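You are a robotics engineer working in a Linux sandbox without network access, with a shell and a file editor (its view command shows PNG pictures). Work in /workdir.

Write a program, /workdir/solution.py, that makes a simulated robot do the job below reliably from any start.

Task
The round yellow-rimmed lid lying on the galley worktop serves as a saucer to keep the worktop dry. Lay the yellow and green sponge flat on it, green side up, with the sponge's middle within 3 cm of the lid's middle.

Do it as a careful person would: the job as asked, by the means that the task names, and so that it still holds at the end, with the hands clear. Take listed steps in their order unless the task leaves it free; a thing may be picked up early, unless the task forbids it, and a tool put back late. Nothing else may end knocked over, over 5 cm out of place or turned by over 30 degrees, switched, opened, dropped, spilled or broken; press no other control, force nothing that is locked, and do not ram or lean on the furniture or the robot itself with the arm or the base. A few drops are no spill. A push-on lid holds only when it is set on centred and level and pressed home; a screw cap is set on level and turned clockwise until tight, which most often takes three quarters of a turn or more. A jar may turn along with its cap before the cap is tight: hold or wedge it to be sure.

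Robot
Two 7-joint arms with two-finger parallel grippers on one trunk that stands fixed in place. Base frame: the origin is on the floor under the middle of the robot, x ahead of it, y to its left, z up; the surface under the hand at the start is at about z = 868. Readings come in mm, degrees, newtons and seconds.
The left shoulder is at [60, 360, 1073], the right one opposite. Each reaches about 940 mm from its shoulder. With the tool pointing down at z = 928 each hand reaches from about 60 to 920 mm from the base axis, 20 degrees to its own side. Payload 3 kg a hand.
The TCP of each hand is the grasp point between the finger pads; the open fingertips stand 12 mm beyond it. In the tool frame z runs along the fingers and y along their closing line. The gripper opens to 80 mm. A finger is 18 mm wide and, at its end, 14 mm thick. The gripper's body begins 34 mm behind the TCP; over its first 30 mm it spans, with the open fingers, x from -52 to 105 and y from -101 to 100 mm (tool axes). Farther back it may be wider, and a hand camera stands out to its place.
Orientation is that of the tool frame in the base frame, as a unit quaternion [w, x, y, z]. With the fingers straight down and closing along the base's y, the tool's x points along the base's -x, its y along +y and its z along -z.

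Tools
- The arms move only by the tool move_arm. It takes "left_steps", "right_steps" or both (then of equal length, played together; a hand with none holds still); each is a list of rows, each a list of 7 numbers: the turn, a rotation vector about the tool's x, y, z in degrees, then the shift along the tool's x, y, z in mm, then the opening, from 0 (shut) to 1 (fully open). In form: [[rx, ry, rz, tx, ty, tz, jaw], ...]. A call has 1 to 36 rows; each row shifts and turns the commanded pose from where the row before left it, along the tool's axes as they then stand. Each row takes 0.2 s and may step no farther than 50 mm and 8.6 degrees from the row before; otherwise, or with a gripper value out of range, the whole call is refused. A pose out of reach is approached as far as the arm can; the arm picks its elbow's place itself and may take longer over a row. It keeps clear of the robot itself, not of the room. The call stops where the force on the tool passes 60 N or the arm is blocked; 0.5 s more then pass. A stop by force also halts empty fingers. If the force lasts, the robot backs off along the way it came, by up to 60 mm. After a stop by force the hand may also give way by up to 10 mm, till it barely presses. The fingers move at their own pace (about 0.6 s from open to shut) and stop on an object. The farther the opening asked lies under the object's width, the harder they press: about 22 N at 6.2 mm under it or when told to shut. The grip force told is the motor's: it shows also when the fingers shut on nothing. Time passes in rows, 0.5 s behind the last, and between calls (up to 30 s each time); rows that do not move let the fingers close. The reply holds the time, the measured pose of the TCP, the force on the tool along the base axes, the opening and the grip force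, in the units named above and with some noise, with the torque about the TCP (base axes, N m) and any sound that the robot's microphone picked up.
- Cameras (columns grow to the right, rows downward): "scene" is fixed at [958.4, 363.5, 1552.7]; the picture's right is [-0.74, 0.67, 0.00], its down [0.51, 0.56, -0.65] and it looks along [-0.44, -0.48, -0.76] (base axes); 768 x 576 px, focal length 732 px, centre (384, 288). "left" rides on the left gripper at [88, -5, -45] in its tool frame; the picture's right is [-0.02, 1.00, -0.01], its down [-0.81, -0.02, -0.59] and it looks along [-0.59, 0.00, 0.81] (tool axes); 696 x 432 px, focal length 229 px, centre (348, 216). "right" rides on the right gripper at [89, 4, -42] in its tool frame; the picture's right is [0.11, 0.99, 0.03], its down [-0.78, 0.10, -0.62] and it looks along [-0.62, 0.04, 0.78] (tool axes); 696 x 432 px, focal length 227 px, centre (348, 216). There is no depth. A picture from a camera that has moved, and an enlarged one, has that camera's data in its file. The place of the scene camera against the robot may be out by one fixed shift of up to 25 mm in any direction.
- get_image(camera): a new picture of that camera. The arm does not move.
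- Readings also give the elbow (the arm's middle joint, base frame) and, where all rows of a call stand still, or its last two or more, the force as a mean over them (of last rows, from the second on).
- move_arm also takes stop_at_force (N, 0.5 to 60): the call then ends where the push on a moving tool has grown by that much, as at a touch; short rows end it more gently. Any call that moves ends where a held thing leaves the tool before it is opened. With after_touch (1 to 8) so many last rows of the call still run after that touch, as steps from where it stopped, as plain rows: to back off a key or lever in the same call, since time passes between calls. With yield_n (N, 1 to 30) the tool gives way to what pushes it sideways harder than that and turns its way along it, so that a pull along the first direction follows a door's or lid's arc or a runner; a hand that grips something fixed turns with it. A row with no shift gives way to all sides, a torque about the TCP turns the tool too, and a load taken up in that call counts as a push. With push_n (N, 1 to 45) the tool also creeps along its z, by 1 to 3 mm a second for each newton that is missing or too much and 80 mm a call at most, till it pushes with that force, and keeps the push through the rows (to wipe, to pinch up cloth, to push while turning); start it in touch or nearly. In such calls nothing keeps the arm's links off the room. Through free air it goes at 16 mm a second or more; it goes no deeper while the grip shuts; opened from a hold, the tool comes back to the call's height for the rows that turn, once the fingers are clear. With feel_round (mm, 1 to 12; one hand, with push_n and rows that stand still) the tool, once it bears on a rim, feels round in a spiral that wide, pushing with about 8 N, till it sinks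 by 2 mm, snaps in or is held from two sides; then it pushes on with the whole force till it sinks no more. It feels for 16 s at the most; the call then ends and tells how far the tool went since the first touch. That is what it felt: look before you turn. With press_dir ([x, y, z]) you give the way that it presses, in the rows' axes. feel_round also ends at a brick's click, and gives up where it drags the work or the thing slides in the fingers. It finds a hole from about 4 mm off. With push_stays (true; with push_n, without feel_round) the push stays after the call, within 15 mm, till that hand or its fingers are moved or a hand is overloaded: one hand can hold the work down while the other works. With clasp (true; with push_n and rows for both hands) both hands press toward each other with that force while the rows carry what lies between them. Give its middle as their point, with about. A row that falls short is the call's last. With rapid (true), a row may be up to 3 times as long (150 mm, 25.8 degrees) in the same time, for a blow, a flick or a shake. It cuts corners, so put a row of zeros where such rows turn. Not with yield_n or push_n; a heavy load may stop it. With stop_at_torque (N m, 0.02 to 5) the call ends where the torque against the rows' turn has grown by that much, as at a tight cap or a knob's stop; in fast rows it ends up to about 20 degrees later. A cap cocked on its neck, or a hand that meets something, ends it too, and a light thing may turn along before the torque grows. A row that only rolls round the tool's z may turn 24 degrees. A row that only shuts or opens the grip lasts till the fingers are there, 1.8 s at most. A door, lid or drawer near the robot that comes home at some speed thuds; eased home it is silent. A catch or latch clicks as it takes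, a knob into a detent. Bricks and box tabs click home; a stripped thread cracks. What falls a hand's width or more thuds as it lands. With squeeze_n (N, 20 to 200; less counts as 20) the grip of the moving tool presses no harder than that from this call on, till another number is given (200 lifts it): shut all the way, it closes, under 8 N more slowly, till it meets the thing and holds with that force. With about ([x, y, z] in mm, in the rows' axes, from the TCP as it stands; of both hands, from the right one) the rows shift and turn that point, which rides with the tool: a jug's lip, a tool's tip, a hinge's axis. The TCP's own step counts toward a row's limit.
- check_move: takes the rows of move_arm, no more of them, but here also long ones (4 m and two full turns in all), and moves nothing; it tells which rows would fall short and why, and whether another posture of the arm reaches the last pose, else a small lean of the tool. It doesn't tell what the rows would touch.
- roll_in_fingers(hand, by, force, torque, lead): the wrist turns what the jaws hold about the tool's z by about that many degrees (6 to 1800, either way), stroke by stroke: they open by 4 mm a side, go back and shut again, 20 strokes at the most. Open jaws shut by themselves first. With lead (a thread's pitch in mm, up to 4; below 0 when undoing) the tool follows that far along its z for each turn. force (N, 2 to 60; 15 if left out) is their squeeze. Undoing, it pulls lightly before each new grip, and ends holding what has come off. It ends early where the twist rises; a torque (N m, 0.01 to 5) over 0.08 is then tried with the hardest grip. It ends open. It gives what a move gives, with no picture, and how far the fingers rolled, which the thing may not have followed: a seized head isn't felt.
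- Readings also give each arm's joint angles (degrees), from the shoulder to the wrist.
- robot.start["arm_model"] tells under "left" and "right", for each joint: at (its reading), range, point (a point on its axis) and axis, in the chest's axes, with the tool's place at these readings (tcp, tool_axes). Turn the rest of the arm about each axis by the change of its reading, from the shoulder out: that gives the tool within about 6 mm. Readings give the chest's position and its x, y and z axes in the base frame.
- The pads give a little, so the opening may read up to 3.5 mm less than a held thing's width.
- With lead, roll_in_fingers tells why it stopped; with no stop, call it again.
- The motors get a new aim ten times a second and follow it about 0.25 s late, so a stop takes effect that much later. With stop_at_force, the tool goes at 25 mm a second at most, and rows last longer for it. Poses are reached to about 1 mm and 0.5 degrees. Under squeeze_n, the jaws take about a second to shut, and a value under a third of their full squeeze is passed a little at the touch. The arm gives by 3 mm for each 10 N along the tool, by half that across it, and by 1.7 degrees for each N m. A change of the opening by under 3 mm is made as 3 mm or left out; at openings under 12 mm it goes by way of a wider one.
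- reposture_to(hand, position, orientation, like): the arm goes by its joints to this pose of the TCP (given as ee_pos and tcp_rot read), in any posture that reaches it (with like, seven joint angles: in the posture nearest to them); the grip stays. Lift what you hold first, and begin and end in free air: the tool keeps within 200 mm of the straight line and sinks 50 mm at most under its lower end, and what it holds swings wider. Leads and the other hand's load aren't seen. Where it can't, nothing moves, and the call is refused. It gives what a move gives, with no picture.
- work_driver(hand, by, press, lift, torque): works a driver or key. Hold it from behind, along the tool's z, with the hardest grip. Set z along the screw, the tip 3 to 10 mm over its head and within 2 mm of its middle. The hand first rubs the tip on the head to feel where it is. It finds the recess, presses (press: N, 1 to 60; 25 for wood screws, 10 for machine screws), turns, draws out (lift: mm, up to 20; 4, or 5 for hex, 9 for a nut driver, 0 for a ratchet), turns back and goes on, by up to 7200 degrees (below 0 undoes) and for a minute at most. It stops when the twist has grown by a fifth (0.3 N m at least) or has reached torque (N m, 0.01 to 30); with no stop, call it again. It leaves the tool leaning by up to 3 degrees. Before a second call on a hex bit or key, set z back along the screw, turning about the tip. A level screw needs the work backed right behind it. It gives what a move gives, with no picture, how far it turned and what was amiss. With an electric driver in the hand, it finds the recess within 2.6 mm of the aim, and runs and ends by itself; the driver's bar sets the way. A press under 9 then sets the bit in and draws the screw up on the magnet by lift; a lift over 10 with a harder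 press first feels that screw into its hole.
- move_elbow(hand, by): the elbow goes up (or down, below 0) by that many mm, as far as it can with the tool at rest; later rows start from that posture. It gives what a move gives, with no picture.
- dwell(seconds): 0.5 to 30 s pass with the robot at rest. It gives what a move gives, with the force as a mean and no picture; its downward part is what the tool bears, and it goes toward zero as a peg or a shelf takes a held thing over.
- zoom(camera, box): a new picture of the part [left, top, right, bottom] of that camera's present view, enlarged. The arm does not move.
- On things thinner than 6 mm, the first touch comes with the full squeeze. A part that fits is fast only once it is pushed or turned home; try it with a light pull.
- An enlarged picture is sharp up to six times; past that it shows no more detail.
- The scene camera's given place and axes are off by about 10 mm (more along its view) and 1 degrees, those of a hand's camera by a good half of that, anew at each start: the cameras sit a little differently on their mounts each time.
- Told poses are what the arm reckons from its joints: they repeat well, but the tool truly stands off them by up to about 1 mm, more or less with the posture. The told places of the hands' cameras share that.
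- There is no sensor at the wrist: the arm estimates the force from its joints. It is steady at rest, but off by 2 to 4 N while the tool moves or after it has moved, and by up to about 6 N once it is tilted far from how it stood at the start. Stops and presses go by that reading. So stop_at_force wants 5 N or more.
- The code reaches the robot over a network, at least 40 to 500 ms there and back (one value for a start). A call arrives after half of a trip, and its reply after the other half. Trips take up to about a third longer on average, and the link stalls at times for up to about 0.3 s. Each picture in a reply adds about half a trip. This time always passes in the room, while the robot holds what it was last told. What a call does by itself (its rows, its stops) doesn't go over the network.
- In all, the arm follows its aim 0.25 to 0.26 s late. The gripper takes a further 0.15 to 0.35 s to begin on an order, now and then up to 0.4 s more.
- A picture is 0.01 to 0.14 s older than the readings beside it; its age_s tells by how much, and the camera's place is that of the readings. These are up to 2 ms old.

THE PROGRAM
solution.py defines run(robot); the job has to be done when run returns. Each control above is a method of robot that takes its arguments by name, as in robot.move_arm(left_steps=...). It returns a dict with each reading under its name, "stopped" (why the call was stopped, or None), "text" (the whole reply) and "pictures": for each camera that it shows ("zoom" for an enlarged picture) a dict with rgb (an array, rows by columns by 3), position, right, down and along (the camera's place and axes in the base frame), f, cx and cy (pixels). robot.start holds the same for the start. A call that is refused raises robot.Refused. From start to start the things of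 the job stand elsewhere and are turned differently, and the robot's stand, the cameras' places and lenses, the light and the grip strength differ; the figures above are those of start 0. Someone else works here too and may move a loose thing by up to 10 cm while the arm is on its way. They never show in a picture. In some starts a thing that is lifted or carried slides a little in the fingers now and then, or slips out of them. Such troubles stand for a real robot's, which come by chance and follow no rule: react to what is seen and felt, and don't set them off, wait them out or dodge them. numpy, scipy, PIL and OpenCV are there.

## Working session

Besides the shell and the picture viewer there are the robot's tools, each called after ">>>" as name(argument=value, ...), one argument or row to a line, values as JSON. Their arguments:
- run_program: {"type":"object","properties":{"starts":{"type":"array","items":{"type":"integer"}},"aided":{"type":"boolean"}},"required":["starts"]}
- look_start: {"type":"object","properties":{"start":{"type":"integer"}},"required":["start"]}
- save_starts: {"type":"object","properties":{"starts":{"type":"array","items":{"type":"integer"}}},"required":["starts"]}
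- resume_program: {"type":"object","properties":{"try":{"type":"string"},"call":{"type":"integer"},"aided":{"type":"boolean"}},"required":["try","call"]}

Start 0 reads:
time: 0.0
left_ee_pos: [550.7, 256.0, 1132.3]
left_tcp_rot: [0.0, 0.0, 1.0, 0.0]
left_ft_force: [0.0, 0.0, 0.0]
left_moment: [0.0, 0.0, 0.0]
left_finger_gap: 80.0
left_grip_force: 0.1
left_joint angles: [6.0, -10.2, 5.6, 121.0, 1.1, 69.2, 11.2]
left_elbow: [83.9, 348.9, 1399.1]
right_ee_pos: [626.2, -215.4, 1158.7]
right_tcp_rot: [0.001, -0.002, 1.0, -0.002]
right_ft_force: [0.0, 0.0, 0.0]
right_moment: [0.0, 0.0, 0.0]
right_finger_gap: 80.0
right_grip_force: 0.0
right_joint angles: [9.4, 3.9, 5.1, 100.7, -0.6, 75.4, 14.5]
right_elbow: [161.0, -336.2, 1382.9]
chest position: [0.1, 0.1, 1073.1]
chest axes: [[1.0, 0.0, 0.0], [0.0, 1.0, 0.0], [0.0, 0.0, 1.0]]
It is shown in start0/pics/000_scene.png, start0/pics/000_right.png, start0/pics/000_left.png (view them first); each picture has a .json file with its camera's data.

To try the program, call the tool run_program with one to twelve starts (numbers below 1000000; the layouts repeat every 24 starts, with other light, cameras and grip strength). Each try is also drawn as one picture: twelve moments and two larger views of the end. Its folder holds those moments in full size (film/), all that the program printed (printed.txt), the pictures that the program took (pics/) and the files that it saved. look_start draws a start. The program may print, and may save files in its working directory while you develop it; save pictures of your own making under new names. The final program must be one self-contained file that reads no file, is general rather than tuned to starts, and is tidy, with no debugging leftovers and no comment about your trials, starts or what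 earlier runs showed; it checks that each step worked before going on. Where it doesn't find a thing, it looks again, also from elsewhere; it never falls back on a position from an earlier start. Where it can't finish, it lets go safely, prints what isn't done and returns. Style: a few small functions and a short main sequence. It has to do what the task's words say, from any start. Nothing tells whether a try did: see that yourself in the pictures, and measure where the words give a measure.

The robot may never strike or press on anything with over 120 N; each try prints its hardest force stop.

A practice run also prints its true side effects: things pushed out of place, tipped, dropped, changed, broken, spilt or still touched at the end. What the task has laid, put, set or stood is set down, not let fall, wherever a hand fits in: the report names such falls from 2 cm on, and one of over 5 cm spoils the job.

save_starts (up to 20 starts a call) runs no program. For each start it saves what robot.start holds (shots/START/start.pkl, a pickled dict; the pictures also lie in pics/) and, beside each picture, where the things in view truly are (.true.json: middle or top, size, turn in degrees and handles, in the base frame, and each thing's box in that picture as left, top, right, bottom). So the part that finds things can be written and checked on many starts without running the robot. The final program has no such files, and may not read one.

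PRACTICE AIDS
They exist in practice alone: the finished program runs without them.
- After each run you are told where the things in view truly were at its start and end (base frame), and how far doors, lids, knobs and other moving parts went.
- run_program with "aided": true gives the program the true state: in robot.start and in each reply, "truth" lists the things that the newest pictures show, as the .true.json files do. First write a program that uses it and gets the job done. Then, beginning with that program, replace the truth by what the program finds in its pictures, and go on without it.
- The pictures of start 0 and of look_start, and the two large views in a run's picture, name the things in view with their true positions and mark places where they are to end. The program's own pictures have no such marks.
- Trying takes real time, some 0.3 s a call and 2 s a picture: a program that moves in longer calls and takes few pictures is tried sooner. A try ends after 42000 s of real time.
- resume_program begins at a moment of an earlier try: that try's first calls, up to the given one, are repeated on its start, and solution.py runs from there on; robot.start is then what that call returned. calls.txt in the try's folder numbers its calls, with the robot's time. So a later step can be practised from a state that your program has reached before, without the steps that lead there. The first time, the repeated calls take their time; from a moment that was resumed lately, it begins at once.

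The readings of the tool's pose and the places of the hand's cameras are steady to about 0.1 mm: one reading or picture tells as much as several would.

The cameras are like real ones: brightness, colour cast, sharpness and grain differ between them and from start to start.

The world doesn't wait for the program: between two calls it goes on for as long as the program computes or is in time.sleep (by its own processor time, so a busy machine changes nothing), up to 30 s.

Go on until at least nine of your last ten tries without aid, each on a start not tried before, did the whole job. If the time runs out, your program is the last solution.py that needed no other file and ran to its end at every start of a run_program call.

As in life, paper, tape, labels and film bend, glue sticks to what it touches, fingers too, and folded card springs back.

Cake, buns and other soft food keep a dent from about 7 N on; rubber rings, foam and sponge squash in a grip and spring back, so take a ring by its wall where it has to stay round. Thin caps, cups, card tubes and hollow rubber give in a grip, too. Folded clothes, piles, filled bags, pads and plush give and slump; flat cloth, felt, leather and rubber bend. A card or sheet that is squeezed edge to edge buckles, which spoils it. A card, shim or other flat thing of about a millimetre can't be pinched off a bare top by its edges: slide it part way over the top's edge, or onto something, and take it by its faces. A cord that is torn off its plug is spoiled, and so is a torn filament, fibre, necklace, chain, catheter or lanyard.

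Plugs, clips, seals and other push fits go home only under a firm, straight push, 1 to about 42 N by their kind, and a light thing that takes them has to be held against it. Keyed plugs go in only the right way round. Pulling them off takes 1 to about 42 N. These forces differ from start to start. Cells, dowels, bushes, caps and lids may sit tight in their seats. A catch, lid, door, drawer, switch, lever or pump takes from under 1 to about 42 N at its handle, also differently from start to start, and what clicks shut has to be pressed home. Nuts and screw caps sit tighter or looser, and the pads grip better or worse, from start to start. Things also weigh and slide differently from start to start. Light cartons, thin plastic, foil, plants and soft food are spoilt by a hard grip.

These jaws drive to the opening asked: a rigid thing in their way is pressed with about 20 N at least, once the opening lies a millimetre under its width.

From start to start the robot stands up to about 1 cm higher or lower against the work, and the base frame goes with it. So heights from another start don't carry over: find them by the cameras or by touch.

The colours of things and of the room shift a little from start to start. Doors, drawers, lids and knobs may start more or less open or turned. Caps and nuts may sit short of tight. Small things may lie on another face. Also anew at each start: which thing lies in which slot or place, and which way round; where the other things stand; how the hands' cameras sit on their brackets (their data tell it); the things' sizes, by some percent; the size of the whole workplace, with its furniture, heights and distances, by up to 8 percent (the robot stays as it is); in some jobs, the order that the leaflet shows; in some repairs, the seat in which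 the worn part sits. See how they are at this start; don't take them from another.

View /workdir/start0/pics/000_scene.png

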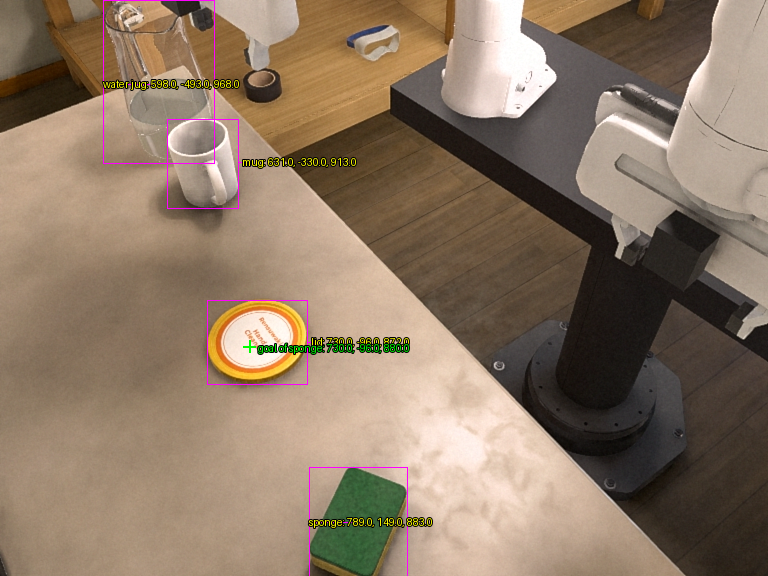

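View /workdir/start0/pics/000_right.png

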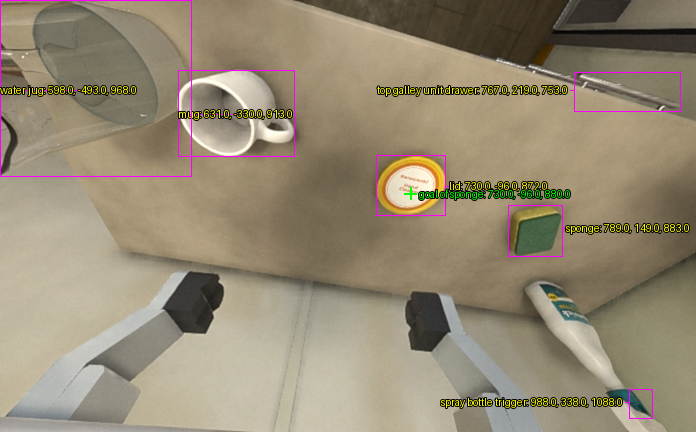

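View /workdir/start0/pics/000_left.png

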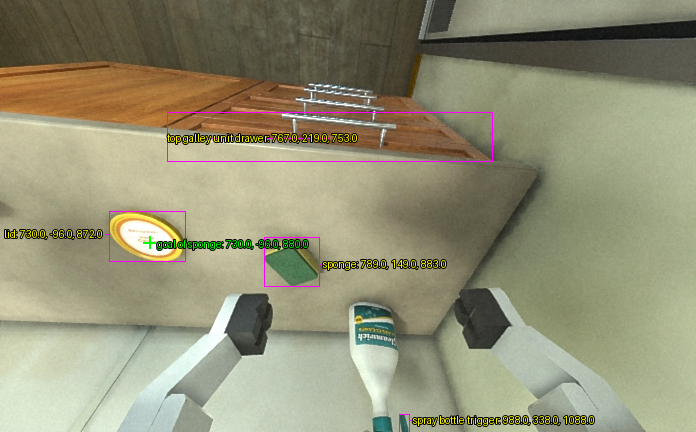

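```bash
cd /workdir; ls -R . | head -50; for f in start0/pics/*.json; do echo $f; cat $f; echo; done; nproc; python -V
```

```text
.:
pics
start0

./pics:

./start0:
pics

./start0/pics:
000_left.json
000_left.png
000_right.json
000_right.png
000_scene.json
000_scene.png
start0/pics/000_left.json
{"position": [462.2, 249.7, 1176.1], "right": [0.0171, 0.9998, 0.0121], "down": [0.8049, -0.021, 0.593], "along": [0.5931, -0.0004, -0.8051], "f": 229.3, "cx": 348.0, "cy": 216.0, "age_s": 0.034}
start0/pics/000_right.json
{"position": [535.8, -211.1, 1200.1], "right": [-0.109, 0.9936, -0.0298], "down": [0.7756, 0.1037, 0.6226], "along": [0.6217, 0.0448, -0.782], "f": 226.8, "cx": 348.0, "cy": 216.0, "age_s": 0.048}
start0/pics/000_scene.json
{"position": [958.4, 363.5, 1552.7], "right": [-0.7392, 0.6735, 0.0], "down": [0.5122, 0.5622, -0.6492], "along": [-0.4372, -0.4799, -0.7606], "f": 731.7, "cx": 384.0, "cy": 288.0, "age_s": 0.079}
2
Python 3.13.15
```

>>> save_starts(
  starts=[0,1,2,3,4,5,6,7,8,9,10,11,12,13,14,15,16,17,18,19],
)

```text
shots/0: start.pkl, pics/000_scene.true.json, pics/000_right.true.json, pics/000_left.true.json
shots/1: start.pkl, pics/000_scene.true.json, pics/000_right.true.json, pics/000_left.true.json
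shots/2: start.pkl, pics/000_scene.true.json, pics/000_right.true.json, pics/000_left.true.json
shots/3: start.pkl, pics/000_scene.true.json, pics/000_right.true.json, pics/000_left.true.json
shots/4: start.pkl, pics/000_scene.true.json, pics/000_right.true.json, pics/000_left.true.json
shots/5: start.pkl, pics/000_scene.true.json, pics/000_right.true.json, pics/000_left.true.json
shots/6: start.pkl, pics/000_scene.true.json, pics/000_right.true.json, pics/000_left.true.json
shots/7: start.pkl, pics/000_scene.true.json, pics/000_right.true.json, pics/000_left.true.json
shots/8: start.pkl, pics/000_scene.true.json, pics/000_right.true.json, pics/000_left.true.json
shots/9: start.pkl, pics/000_scene.true.json, pics/000_right.true.json, pics/000_left.true.json
shots/10: start.pkl, pics/000_scene.true.json, pics/000_right.true.json, pics/000_left.true.json
shots/11: start.pkl, pics/000_scene.true.json, pics/000_right.true.json, pics/000_left.true.json
shots/12: start.pkl, pics/000_scene.true.json, pics/000_right.true.json, pics/000_left.true.json
shots/13: start.pkl, pics/000_scene.true.json, pics/000_right.true.json, pics/000_left.true.json
shots/14: start.pkl, pics/000_scene.true.json, pics/000_right.true.json, pics/000_left.true.json
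shots/15: start.pkl, pics/000_scene.true.json, pics/000_right.true.json, pics/000_left.true.json
shots/16: start.pkl, pics/000_scene.true.json, pics/000_right.true.json, pics/000_left.true.json
shots/17: start.pkl, pics/000_scene.true.json, pics/000_right.true.json, pics/000_left.true.json
shots/18: start.pkl, pics/000_scene.true.json, pics/000_right.true.json, pics/000_left.true.json
shots/19: start.pkl, pics/000_scene.true.json, pics/000_right.true.json, pics/000_left.true.json
```

```bash
cd /workdir; ls -R shots/0; cat shots/0/pics/*.true.json; python -c "
import pickle
s=pickle.load(open('shots/0/start.pkl','rb'))
for k,v in s.items():
    if k=='pictures':
        for c,p in v.items(): print(c,{a:(b if a!='rgb' else b.shape) for a,b in p.items()})
    else: print(k,repr(v))
"
```

```text
shots/0:
pics
start.pkl

shots/0/pics:
000_left.json
000_left.png
000_left.true.json
000_right.json
000_right.png
000_right.true.json
000_scene.json
000_scene.png
000_scene.true.json
{"time_s": 0.0, "things": [{"name": "sponge", "centre": [789.0, 149.0, 883.0], "corners": [[738.0, 156.0, 871.0], [762.0, 104.0, 884.0], [840.0, 141.0, 896.0], [816.0, 193.0, 884.0]], "top_z": 898.0, "box": [264, 237, 319, 286]}, {"name": "lid", "centre": [730.0, -96.0, 872.0], "size": [113.0, 113.0, 9.0], "yaw": 83.0, "tilt": 0, "foot_top_z": [868.0, 877.0], "box": [109, 211, 185, 261]}, {"name": "mug", "centre": [631.0, -330.0, 913.0], "size": [111.0, 75.0, 91.0], "yaw": 74.0, "tilt": 0, "foot_top_z": [868.0, 959.0], "handles": [[645.0, -280.0, 921.0]]}, {"name": "water jug", "centre": [598.0, -493.0, 968.0], "size": [168.0, 114.0, 202.0], "yaw": -93.0, "tilt": 0, "foot_top_z": [868.0, 1069.0], "handles": [[594.0, -570.0, 996.0]]}, {"name": "top galley unit drawer", "centre": [767.0, 219.0, 753.0],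 "handles": [[568.0, 243.0, 768.0]], "moves": "slides", "axis": [-0.99, 0.12, 0.0], "now": 0.0, "shut_open": [0.0, 379.0], "box": [167, 112, 492, 161]}, {"name": "spray bottle trigger", "centre": [988.0, 338.0, 1088.0], "handles": [[990.0, 345.0, 1083.0]], "moves": "turns", "axis": [-0.93, 0.36, 0.0], "pivot": [986.0, 335.0, 1111.0], "now": -0.0, "shut_open": [0.0, 20.0], "box": [399, 414, 409, 432]}]}{"time_s": 0.0, "things": [{"name": "sponge", "centre": [789.0, 149.0, 883.0], "corners": [[738.0, 156.0, 871.0], [762.0, 104.0, 884.0], [840.0, 141.0, 896.0], [816.0, 193.0, 884.0]], "top_z": 898.0, "box": [508, 205, 562, 256]}, {"name": "lid", "centre": [730.0, -96.0, 872.0], "size": [113.0, 113.0, 9.0], "yaw": 83.0, "tilt": 0, "foot_top_z": [868.0, 877.0], "box": [376, 155, 445, 215]}, {"name": "mug", "centre": [631.0, -330.0, 913.0], "size": [111.0, 75.0, 91.0], "yaw": 74.0, "tilt": 0, "foot_top_z": [868.0, 959.0], "handles": [[645.0, -280.0, 921.0]], "box": [178, 70, 294, 156]}, {"name": "water jug", "centre": [598.0, -493.0, 968.0], "size": [168.0, 114.0, 202.0], "yaw": -93.0, "tilt": 0, "foot_top_z": [868.0, 1069.0], "handles": [[594.0, -570.0, 996.0]], "box": [0, 0, 191, 176]}, {"name": "top galley unit drawer", "centre": [767.0, 219.0, 753.0], "handles": [[568.0, 243.0, 768.0]], "moves": "slides", "axis": [-0.99, 0.12, 0.0], "now": 0.0, "shut_open": [0.0, 379.0], "box": [574, 72, 680, 111]}, {"name": "spray bottle trigger", "centre": [988.0, 338.0, 1088.0], "handles": [[990.0, 345.0, 1083.0]], "moves": "turns", "axis": [-0.93, 0.36, 0.0], "pivot": [986.0, 335.0, 1111.0], "now": -0.0, "shut_open": [0.0, 20.0], "box": [629, 389, 652, 418]}]}{"time_s": 0.0, "things": [{"name": "sponge", "centre": [789.0, 149.0, 883.0], "corners": [[738.0, 156.0, 871.0], [762.0, 104.0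, 884.0], [840.0, 141.0, 896.0], [816.0, 193.0, 884.0]], "top_z": 898.0, "box": [309, 467, 407, 576]}, {"name": "lid", "centre": [730.0, -96.0, 872.0], "size": [113.0, 113.0, 9.0], "yaw": 83.0, "tilt": 0, "foot_top_z": [868.0, 877.0], "box": [207, 300, 307, 384]}, {"name": "mug", "centre": [631.0, -330.0, 913.0], "size": [111.0, 75.0, 91.0], "yaw": 74.0, "tilt": 0, "foot_top_z": [868.0, 959.0], "handles": [[645.0, -280.0, 921.0]], "box": [167, 119, 238, 208]}, {"name": "water jug", "centre": [598.0, -493.0, 968.0], "size": [168.0, 114.0, 202.0], "yaw": -93.0, "tilt": 0, "foot_top_z": [868.0, 1069.0], "handles": [[594.0, -570.0, 996.0]], "box": [103, 0, 214, 163]}, {"name": "top galley unit drawer", "centre": [767.0, 219.0, 753.0], "handles": [[568.0, 243.0, 768.0]], "moves": "slides", "axis": [-0.99, 0.12, 0.0], "now": 0.0, "shut_open": [0.0, 379.0]}, {"name": "spray bottle trigger", "centre": [988.0, 338.0, 1088.0], "handles": [[990.0, 345.0, 1083.0]], "moves": "turns", "axis": [-0.93, 0.36, 0.0], "pivot": [986.0, 335.0, 1111.0], "now": -0.0, "shut_open": [0.0, 20.0]}]}stopped None
text 'time: 0.0\nleft_ee_pos: [550.7, 256.0, 1132.3]\nleft_tcp_rot: [0.0, 0.0, 1.0, 0.0]\nleft_ft_force: [0.0, 0.0, 0.0]\nleft_moment: [0.0, 0.0, 0.0]\nleft_finger_gap: 80.0\nleft_grip_force: 0.1\nleft_joint angles: [6.0, -10.2, 5.6, 121.0, 1.1, 69.2, 11.2]\nleft_elbow: [83.9, 348.9, 1399.1]\nright_ee_pos: [626.2, -215.4, 1158.7]\nright_tcp_rot: [0.001, -0.002, 1.0, -0.002]\nright_ft_force: [0.0, 0.0, 0.0]\nright_moment: [0.0, 0.0, 0.0]\nright_finger_gap: 80.0\nright_grip_force: 0.0\nright_joint angles: [9.4, 3.9, 5.1, 100.7, -0.6, 75.4, 14.5]\nright_elbow: [161.0, -336.2, 1382.9]\nchest position: [0.1, 0.1, 1073.1]\nchest axes: [[1.0, 0.0, 0.0], [0.0, 1.0, 0.0], [0.0, 0.0, 1.0]]'
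time 0.0
left_ee_pos [550.7, 256.0, 1132.3]
left_tcp_rot [0.0, 0.0, 1.0, 0.0]
left_ft_force [0.0, 0.0, 0.0]
left_moment [0.0, 0.0, 0.0]
left_finger_gap 80.0
left_grip_force 0.1
left_joint angles [6.0, -10.2, 5.6, 121.0, 1.1, 69.2, 11.2]
left_elbow [83.9, 348.9, 1399.1]
right_ee_pos [626.2, -215.4, 1158.7]
right_tcp_rot [0.001, -0.002, 1.0, -0.002]
right_ft_force [0.0, 0.0, 0.0]
right_moment [0.0, 0.0, 0.0]
right_finger_gap 80.0
right_grip_force 0.0
right_joint angles [9.4, 3.9, 5.1, 100.7, -0.6, 75.4, 14.5]
right_elbow [161.0, -336.2, 1382.9]
chest position [0.1, 0.1, 1073.1]
chest axes [[1.0, 0.0, 0.0], [0.0, 1.0, 0.0], [0.0, 0.0, 1.0]]
scene {'position': array([ 958.4,  363.5, 1552.7]), 'right': array([-0.7392,  0.6735,  0.    ]), 'down': array([ 0.5122,  0.5622, -0.6492]), 'along': array([-0.4372, -0.4799, -0.7606]), 'f': 731.7, 'cx': 384.0, 'cy': 288.0, 'age_s': 0.079, 'rgb': (576, 768, 3)}
right {'position': array([ 535.8, -211.1, 1200.1]), 'right': array([-0.109 ,  0.9936, -0.0298]), 'down': array([0.7756, 0.1037, 0.6226]), 'along': array([ 0.6217,  0.0448, -0.782 ]), 'f': 226.8, 'cx': 348.0, 'cy': 216.0, 'age_s': 0.048, 'rgb': (432, 696, 3)}
left {'position': array([ 462.2,  249.7, 1176.1]), 'right': array([0.0171, 0.9998, 0.0121]), 'down': array([ 0.8049, -0.021 ,  0.593 ]), 'along': array([ 5.931e-01, -4.000e-04, -8.051e-01]), 'f': 229.3, 'cx': 348.0, 'cy': 216.0, 'age_s': 0.034, 'rgb': (432, 696, 3)}
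arm_model {'left': {'at': [6.02, -10.2, 5.59, 120.97, 1.06, 69.2, 11.17], 'range': [[-164.0, 164.0], [-99.0, 99.0], [-164.0, 164.0], [6.0, 174.0], [-164.0, 164.0], [-33.0, 179.0], [-209.0, 119.0]], 'point': [[60.0, 360.0, 0.0], [60.0, 360.0, 0.0], [4.3, 365.9, 311.0], [83.8, 349.4, 325.5], [464.5, 272.8, 266.2], [464.5, 272.8, 266.2], [550.8, 255.8, 159.2]], 'axis': [[0.0, 0.0, -1.0], [0.1049, 0.9945, 0.0], [0.1762, -0.0186, -0.9842], [0.1998, 0.9797, 0.0173], [-0.9171, 0.1807, 0.3553], [0.1934, 0.9811, 0.0], [0.0003, -0.0001, 1.0]], 'slides': [False, False, False, False, False, False, False], 'tcp': [550.8, 255.8, 59.2], 'tool_axes': [[-1.0, -0.0003, 0.0003], [-0.0003, 1.0, 0.0001], [-0.0003, 0.0001, -1.0]]}, 'right': {'at': [9.45, 3.92, 5.13, 100.71, -0.56, 75.36, 14.55], 'range': [[-164.0, 164.0], [-99.0, 99.0], [-164.0, 164.0], [6.0, 174.0], [-164.0, 164.0], [-33.0, 179.0], [-209.0, 119.0]], 'point': [[60.0, -360.0, 0.0], [60.0, -360.0, 0.0], [81.3, -356.5, 315.3], [161.0, -335.7, 309.6], [540.7, -237.0, 292.6], [540.7, -237.0, 292.6], [626.0, -215.0, 185.6]], 'axis': [[0.0, 0.0, 1.0], [-0.1641, 0.9864, 0.0], [0.0674, 0.0112, 0.9977], [-0.2514, 0.9679, 0.0061], [0.9362, 0.2447, -0.2523], [-0.2537, 0.9673, -0.0033], [0.0012, -0.0031, -1.0]], 'slides': [False, False, False, False, False, False, False], 'tcp': [626.1, -215.3, 85.6], 'tool_axes': [[-1.0, -0.0026, -0.0012], [-0.0026, 1.0, -0.0031], [0.0012, -0.0031, -1.0]]}}
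```

```bash
cd /workdir; mkdir -p dev; cat > dev/mont.py <<'E'
import sys
from PIL import Image, ImageDraw
def mont(files,out,cols,w,labels=None):
    ims=[Image.open(f).convert('RGB') if isinstance(f,str) else Image.fromarray(f) for f in files]
    h=int(w*ims[0].height/ims[0].width)
    rows=(len(ims)+cols-1)//cols
    M=Image.new('RGB',(cols*w,rows*h))
    for i,im in enumerate(ims):
        im=im.resize((w,h),Image.LANCZOS)
        ImageDraw.Draw(im).text((3,3),str(labels[i] if labels else i),fill=(255,0,255))
        M.paste(im,((i%cols)*w,(i//cols)*h))
    M.save(out)
if __name__=='__main__':
    cam=sys.argv[1]; a,b=int(sys.argv[2]),int(sys.argv[3])
    mont([f'shots/{i}/pics/000_{cam}.png' for i in range(a,b)],f'dev/m_{cam}_{a}.png',4,480,list(range(a,b)))
E
python dev/mont.py scene 0 12; python dev/mont.py scene 12 20
```

```text
(no output)
```

View /workdir/dev/m_scene_0.png

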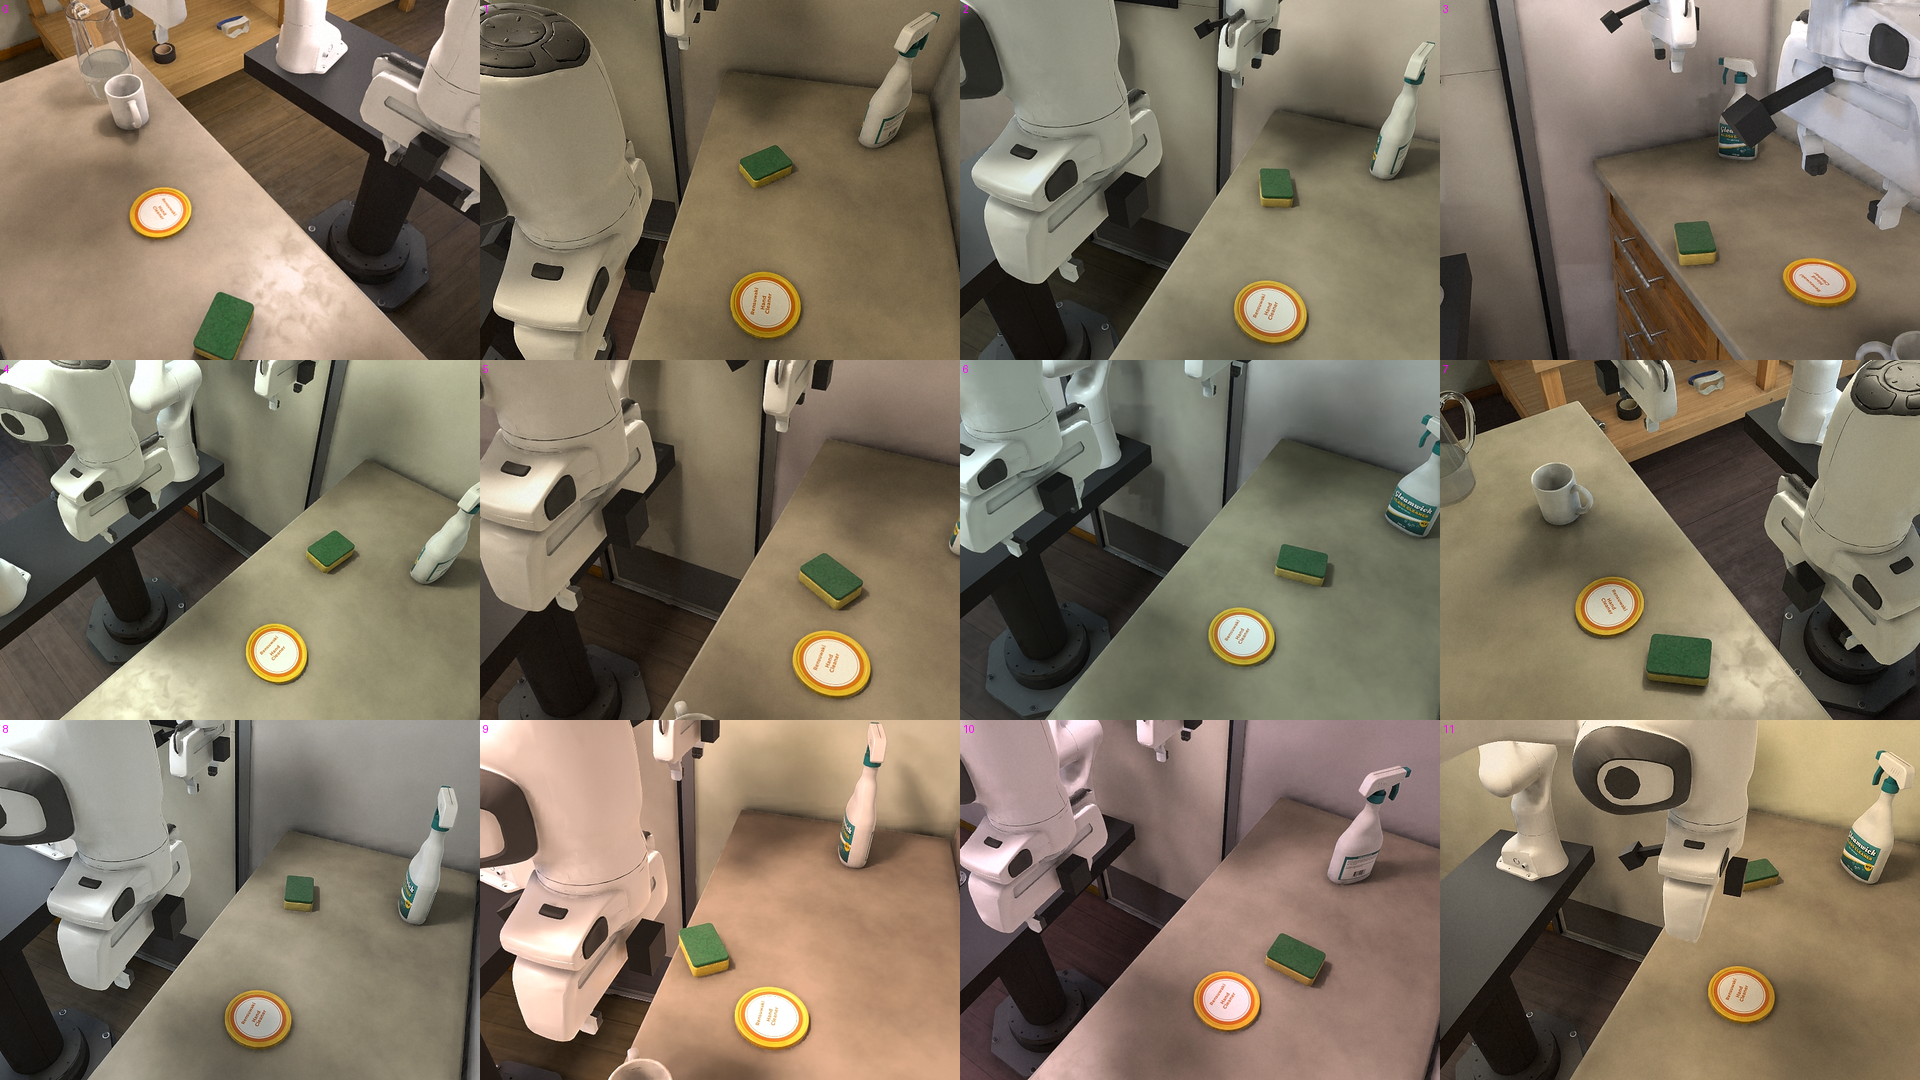

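View /workdir/dev/m_scene_12.png

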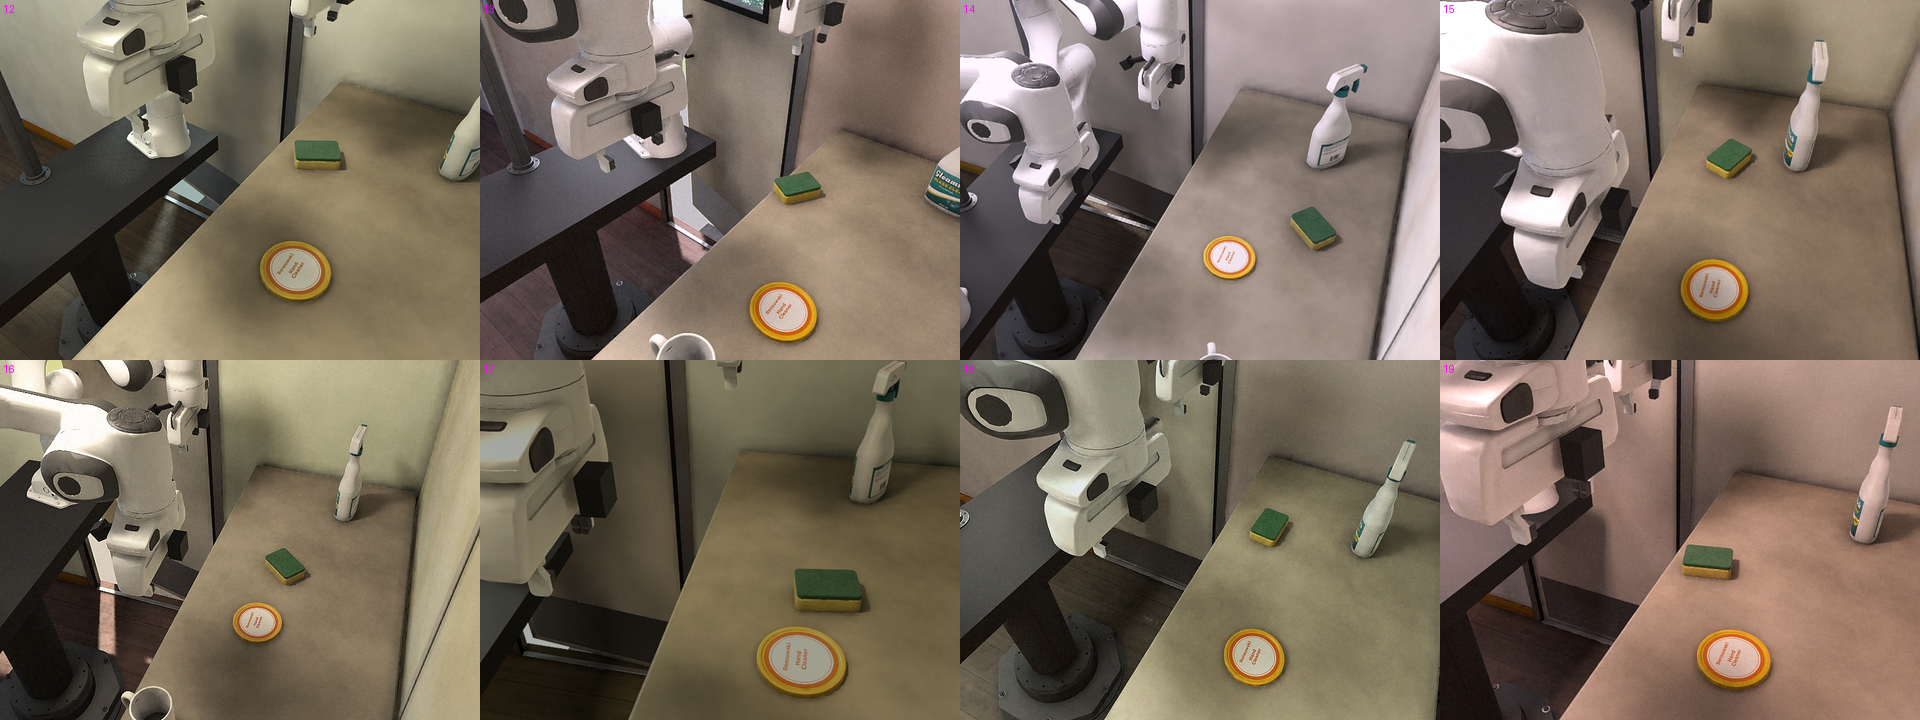

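>>> save_starts(
  starts=[20,21,22,23,24,25,26,27,28,29,30,31,32,33,34,35,36,37,38,39],
)

```text
shots/20: start.pkl, pics/000_scene.true.json, pics/000_right.true.json, pics/000_left.true.json
shots/21: start.pkl, pics/000_scene.true.json, pics/000_right.true.json, pics/000_left.true.json
shots/22: start.pkl, pics/000_scene.true.json, pics/000_right.true.json, pics/000_left.true.json
shots/23: start.pkl, pics/000_scene.true.json, pics/000_right.true.json, pics/000_left.true.json
shots/24: start.pkl, pics/000_scene.true.json, pics/000_right.true.json, pics/000_left.true.json
shots/25: start.pkl, pics/000_scene.true.json, pics/000_right.true.json, pics/000_left.true.json
shots/26: start.pkl, pics/000_scene.true.json, pics/000_right.true.json, pics/000_left.true.json
shots/27: start.pkl, pics/000_scene.true.json, pics/000_right.true.json, pics/000_left.true.json
shots/28: start.pkl, pics/000_scene.true.json, pics/000_right.true.json, pics/000_left.true.json
shots/29: start.pkl, pics/000_scene.true.json, pics/000_right.true.json, pics/000_left.true.json
shots/30: start.pkl, pics/000_scene.true.json, pics/000_right.true.json, pics/000_left.true.json
shots/31: start.pkl, pics/000_scene.true.json, pics/000_right.true.json, pics/000_left.true.json
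shots/32: start.pkl, pics/000_scene.true.json, pics/000_right.true.json, pics/000_left.true.json
shots/33: start.pkl, pics/000_scene.true.json, pics/000_right.true.json, pics/000_left.true.json
shots/34: start.pkl, pics/000_scene.true.json, pics/000_right.true.json, pics/000_left.true.json
shots/35: start.pkl, pics/000_scene.true.json, pics/000_right.true.json, pics/000_left.true.json
shots/36: start.pkl, pics/000_scene.true.json, pics/000_right.true.json, pics/000_left.true.json
shots/37: start.pkl, pics/000_scene.true.json, pics/000_right.true.json, pics/000_left.true.json
shots/38: start.pkl, pics/000_scene.true.json, pics/000_right.true.json, pics/000_left.true.json
shots/39: start.pkl, pics/000_scene.true.json, pics/000_right.true.json, pics/000_left.true.json
```

```bash
cd /workdir; python dev/mont.py scene 20 32; python dev/mont.py left 0 24; python dev/mont.py right 0 24; cat > dev/tab.py <<'E'
import json,pickle,numpy as np,sys
def truth(i):
    T={}
    for c in ['scene','left','right']:
        for t in json.load(open(f'/workdir/shots/{i}/pics/000_{c}.true.json'))['things']: T[t['name']]=t
    return T
if __name__=='__main__':
  for i in range(40):
    T=truth(i); s=pickle.load(open(f'shots/{i}/start.pkl','rb'))
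    sp=T['sponge']; c=np.array(sp['corners']) if 'corners' in sp else None
    a=c[1]-c[0]; b=c[2]-c[1]
    f=lambda v:[int(x) for x in v]
    print(i,'sp',f(sp['centre']),sp['top_z'],'%.0fx%.0f'%(np.linalg.norm(a[:2]),np.linalg.norm(b[:2])),'yaw %.0f'%np.degrees(np.arctan2(b[1],b[0])),'lid',f(T['lid']['centre']),T['lid']['size'][0],f(T['lid']['foot_top_z']),'mug',f(T['mug']['centre'][:2]) if 'mug' in T else None,'jug',f(T['water jug']['centre'][:2]) if 'water jug' in T else None,'spr',f(T['spray bottle trigger']['centre']) if 'spray bottle trigger' in T else None,'L',f(s['left_ee_pos']),'R',f(s['right_ee_pos']))
  names=set()
  for i in range(40): names|=set(truth(i))
  print(names)
E
python dev/tab.py
```

```text
0 sp [789, 149, 883] 898.0 57x86 yaw 25 lid [730, -96, 872] 113.0 [868, 877] mug [631, -330] jug [598, -493] spr [988, 338, 1088] L [550, 256, 1132] R [626, -215, 1158]
1 sp [699, 214, 936] 952.0 61x92 yaw 39 lid [733, -95, 924] 121.0 [919, 929] mug [721, -395] jug None spr None L [530, 289, 1200] R [574, -252, 1217]
2 sp [658, 232, 873] 888.0 86x57 yaw 25 lid [748, -44, 862] 113.0 [858, 867] mug [802, -261] jug [936, -405] spr [855, 463, 1083] L [562, 283, 1089] R [603, -214, 1121]
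3 sp [562, 210, 857] 872.0 56x84 yaw 78 lid [713, 62, 846] 111.0 [842, 851] mug [675, -161] jug [798, -285] spr [765, 562, 1039] L [569, 363, 1136] R [565, -148, 1144]
4 sp [758, 199, 950] 966.0 63x92 yaw 77 lid [802, -81, 938] 122.0 [933, 943] mug [823, -364] jug None spr None L [525, 313, 1217] R [509, -134, 1168]
5 sp [685, 21, 868] 882.0 84x57 yaw 59 lid [721, -127, 857] 111.0 [853, 861] mug [596, -333] jug [654, -569] spr None L [565, 141, 1095] R [493, -296, 1137]
6 sp [791, 148, 884] 899.0 57x85 yaw 14 lid [767, -46, 873] 113.0 [869, 878] mug [847, -257] jug None spr [900, 402, 1070] L [553, 235, 1158] R [538, -186, 1128]
7 sp [719, 149, 900] 915.0 87x59 yaw 54 lid [772, 3, 889] 115.0 [884, 893] mug [755, -228] jug [925, -430] spr None L [593, 260, 1112] R [627, -147, 1136]
8 sp [761, 245, 838] 852.0 83x55 yaw 13 lid [778, -82, 827] 109.0 [823, 832] mug [746, -347] jug [769, -570] spr None L [537, 261, 1057] R [658, -173, 1031]
9 sp [600, 125, 874] 889.0 84x56 yaw 39 lid [741, 38, 863] 111.0 [859, 868] mug [625, -159] jug [770, -426] spr [789, 559, 1087] L [492, 337, 1101] R [607, -146, 1086]
10 sp [861, 44, 958] 975.0 62x93 yaw -6 lid [779, -93, 946] 122.0 [942, 951] mug [701, -379] jug [753, -559] spr None L [507, 212, 1240] R [561, -202, 1212]
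11 sp [723, 249, 931] 947.0 61x92 yaw 36 lid [748, -90, 920] 121.0 [915, 924] mug [593, -406] jug [691, -543] spr None L [474, 320, 1184] R [673, -143, 1159]
12 sp [612, 302, 984] 1001.0 64x95 yaw 33 lid [727, 4, 972] 126.0 [967, 977] mug [819, -236] jug None spr [899, 502, 1205] L [567, 338, 1269] R [523, -58, 1260]
13 sp [570, 322, 869] 884.0 57x85 yaw 61 lid [726, 44, 858] 113.0 [854, 863] mug [686, -152] jug None spr [806, 515, 1067] L [493, 424, 1158] R [483, -35, 1113]
14 sp [930, 82, 977] 994.0 96x64 yaw 47 lid [760, -67, 965] 126.0 [960, 970] mug [827, -374] jug None spr None L [502, 171, 1219] R [475, -230, 1228]
15 sp [728, 208, 937] 953.0 62x92 yaw 64 lid [766, -132, 925] 122.0 [920, 930] mug [753, -423] jug None spr [877, 311, 1150] L [604, 265, 1191] R [620, -242, 1168]
16 sp [822, 76, 857] 872.0 84x57 yaw 47 lid [796, -102, 847] 112.0 [842, 851] mug [657, -388] jug [681, -542] spr None L [526, 262, 1063] R [653, -246, 1123]
17 sp [813, 50, 972] 988.0 63x95 yaw 4 lid [772, -92, 960] 125.0 [954, 965] mug [684, -369] jug [693, -581] spr [943, 442, 1185] L [641, 242, 1258] R [533, -228, 1229]
18 sp [627, 323, 855] 870.0 56x85 yaw 89 lid [736, 15, 844] 111.0 [840, 849] mug [814, -248] jug None spr [834, 439, 1049] L [430, 307, 1130] R [530, -43, 1124]
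19 sp [658, 157, 863] 878.0 56x84 yaw 16 lid [775, -33, 852] 111.0 [848, 857] mug [827, -326] jug None spr None L [476, 258, 1113] R [617, -183, 1156]
20 sp [865, 363, 935] 951.0 61x92 yaw 59 lid [786, 80, 923] 121.0 [919, 928] mug [818, -265] jug None spr None L [468, 422, 1230] R [559, -30, 1175]
21 sp [939, 144, 969] 985.0 63x94 yaw 27 lid [770, -135, 957] 124.0 [952, 962] mug None jug None spr None L [543, 246, 1249] R [460, -152, 1258]
22 sp [808, 100, 976] 993.0 97x64 yaw 47 lid [741, -114, 964] 127.0 [959, 969] mug [712, -274] jug [847, -476] spr None L [579, 212, 1183] R [635, -284, 1189]
23 sp [643, 83, 973] 989.0 64x94 yaw 24 lid [772, -103, 961] 124.0 [956, 966] mug [715, -408] jug None spr None L [633, 282, 1218] R [537, -203, 1166]
24 sp [789, 149, 883] 898.0 57x86 yaw 25 lid [730, -96, 872] 113.0 [868, 877] mug [631, -330] jug [598, -493] spr None L [568, 249, 1107] R [503, -152, 1093]
25 sp [699, 214, 936] 952.0 62x92 yaw 40 lid [733, -95, 924] 121.0 [919, 929] mug [721, -395] jug None spr None L [512, 302, 1166] R [636, -162, 1157]
26 sp [658, 232, 873] 888.0 86x57 yaw 25 lid [748, -44, 862] 113.0 [858, 867] mug [802, -261] jug None spr None L [621, 317, 1125] R [551, -157, 1164]
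27 sp [562, 210, 857] 872.0 56x84 yaw 78 lid [713, 62, 846] 111.0 [842, 851] mug [675, -161] jug None spr None L [466, 319, 1048] R [408, -43, 1063]
28 sp [758, 199, 950] 966.0 63x93 yaw 77 lid [802, -81, 938] 122.0 [933, 943] mug [824, -363] jug None spr None L [513, 209, 1146] R [594, -182, 1154]
29 sp [685, 21, 868] 882.0 84x57 yaw 59 lid [721, -127, 857] 111.0 [853, 861] mug [596, -333] jug [654, -569] spr [908, 257, 1067] L [578, 205, 1160] R [566, -362, 1123]
30 sp [791, 148, 884] 899.0 57x85 yaw 14 lid [767, -46, 873] 113.0 [869, 878] mug [847, -257] jug [896, -499] spr [900, 402, 1070] L [619, 291, 1092] R [615, -272, 1119]
31 sp [719, 149, 900] 915.0 87x58 yaw 54 lid [772, 4, 889] 115.0 [884, 893] mug [755, -228] jug [925, -430] spr [877, 544, 1105] L [557, 350, 1138] R [652, -154, 1117]
32 sp [760, 245, 838] 852.0 82x55 yaw 12 lid [778, -81, 827] 109.0 [823, 832] mug [746, -347] jug None spr None L [486, 267, 1114] R [510, -210, 1030]
33 sp [600, 125, 874] 889.0 84x56 yaw 39 lid [741, 38, 863] 111.0 [859, 868] mug [625, -159] jug [770, -426] spr None L [546, 327, 1151] R [598, -155, 1074]
34 sp [861, 44, 958] 975.0 62x93 yaw -6 lid [779, -93, 946] 122.0 [942, 951] mug [701, -379] jug [753, -559] spr None L [505, 140, 1154] R [598, -259, 1185]
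35 sp [723, 249, 931] 947.0 61x92 yaw 36 lid [748, -90, 920] 121.0 [915, 924] mug [593, -406] jug [691, -543] spr [947, 395, 1154] L [522, 273, 1203] R [602, -233, 1136]
36 sp [612, 302, 984] 1001.0 64x95 yaw 33 lid [727, 4, 972] 126.0 [967, 977] mug [819, -236] jug None spr None L [492, 308, 1239] R [598, -154, 1276]
37 sp [570, 322, 869] 884.0 57x85 yaw 61 lid [726, 44, 858] 113.0 [854, 863] mug [686, -152] jug [857, -281] spr [806, 515, 1067] L [478, 369, 1151] R [629, -107, 1166]
38 sp [930, 82, 977] 994.0 96x64 yaw 47 lid [760, -67, 965] 126.0 [960, 970] mug [827, -374] jug None spr [942, 395, 1210] L [535, 248, 1251] R [577, -184, 1258]
39 sp [728, 208, 937] 953.0 62x92 yaw 64 lid [766, -132, 925] 122.0 [920, 930] mug [753, -423] jug None spr [877, 311, 1150] L [532, 321, 1204] R [485, -223, 1189]
{'sponge', 'mug', 'water jug', 'spray bottle', 'top galley unit drawer', 'lid', 'spray bottle trigger'}
```

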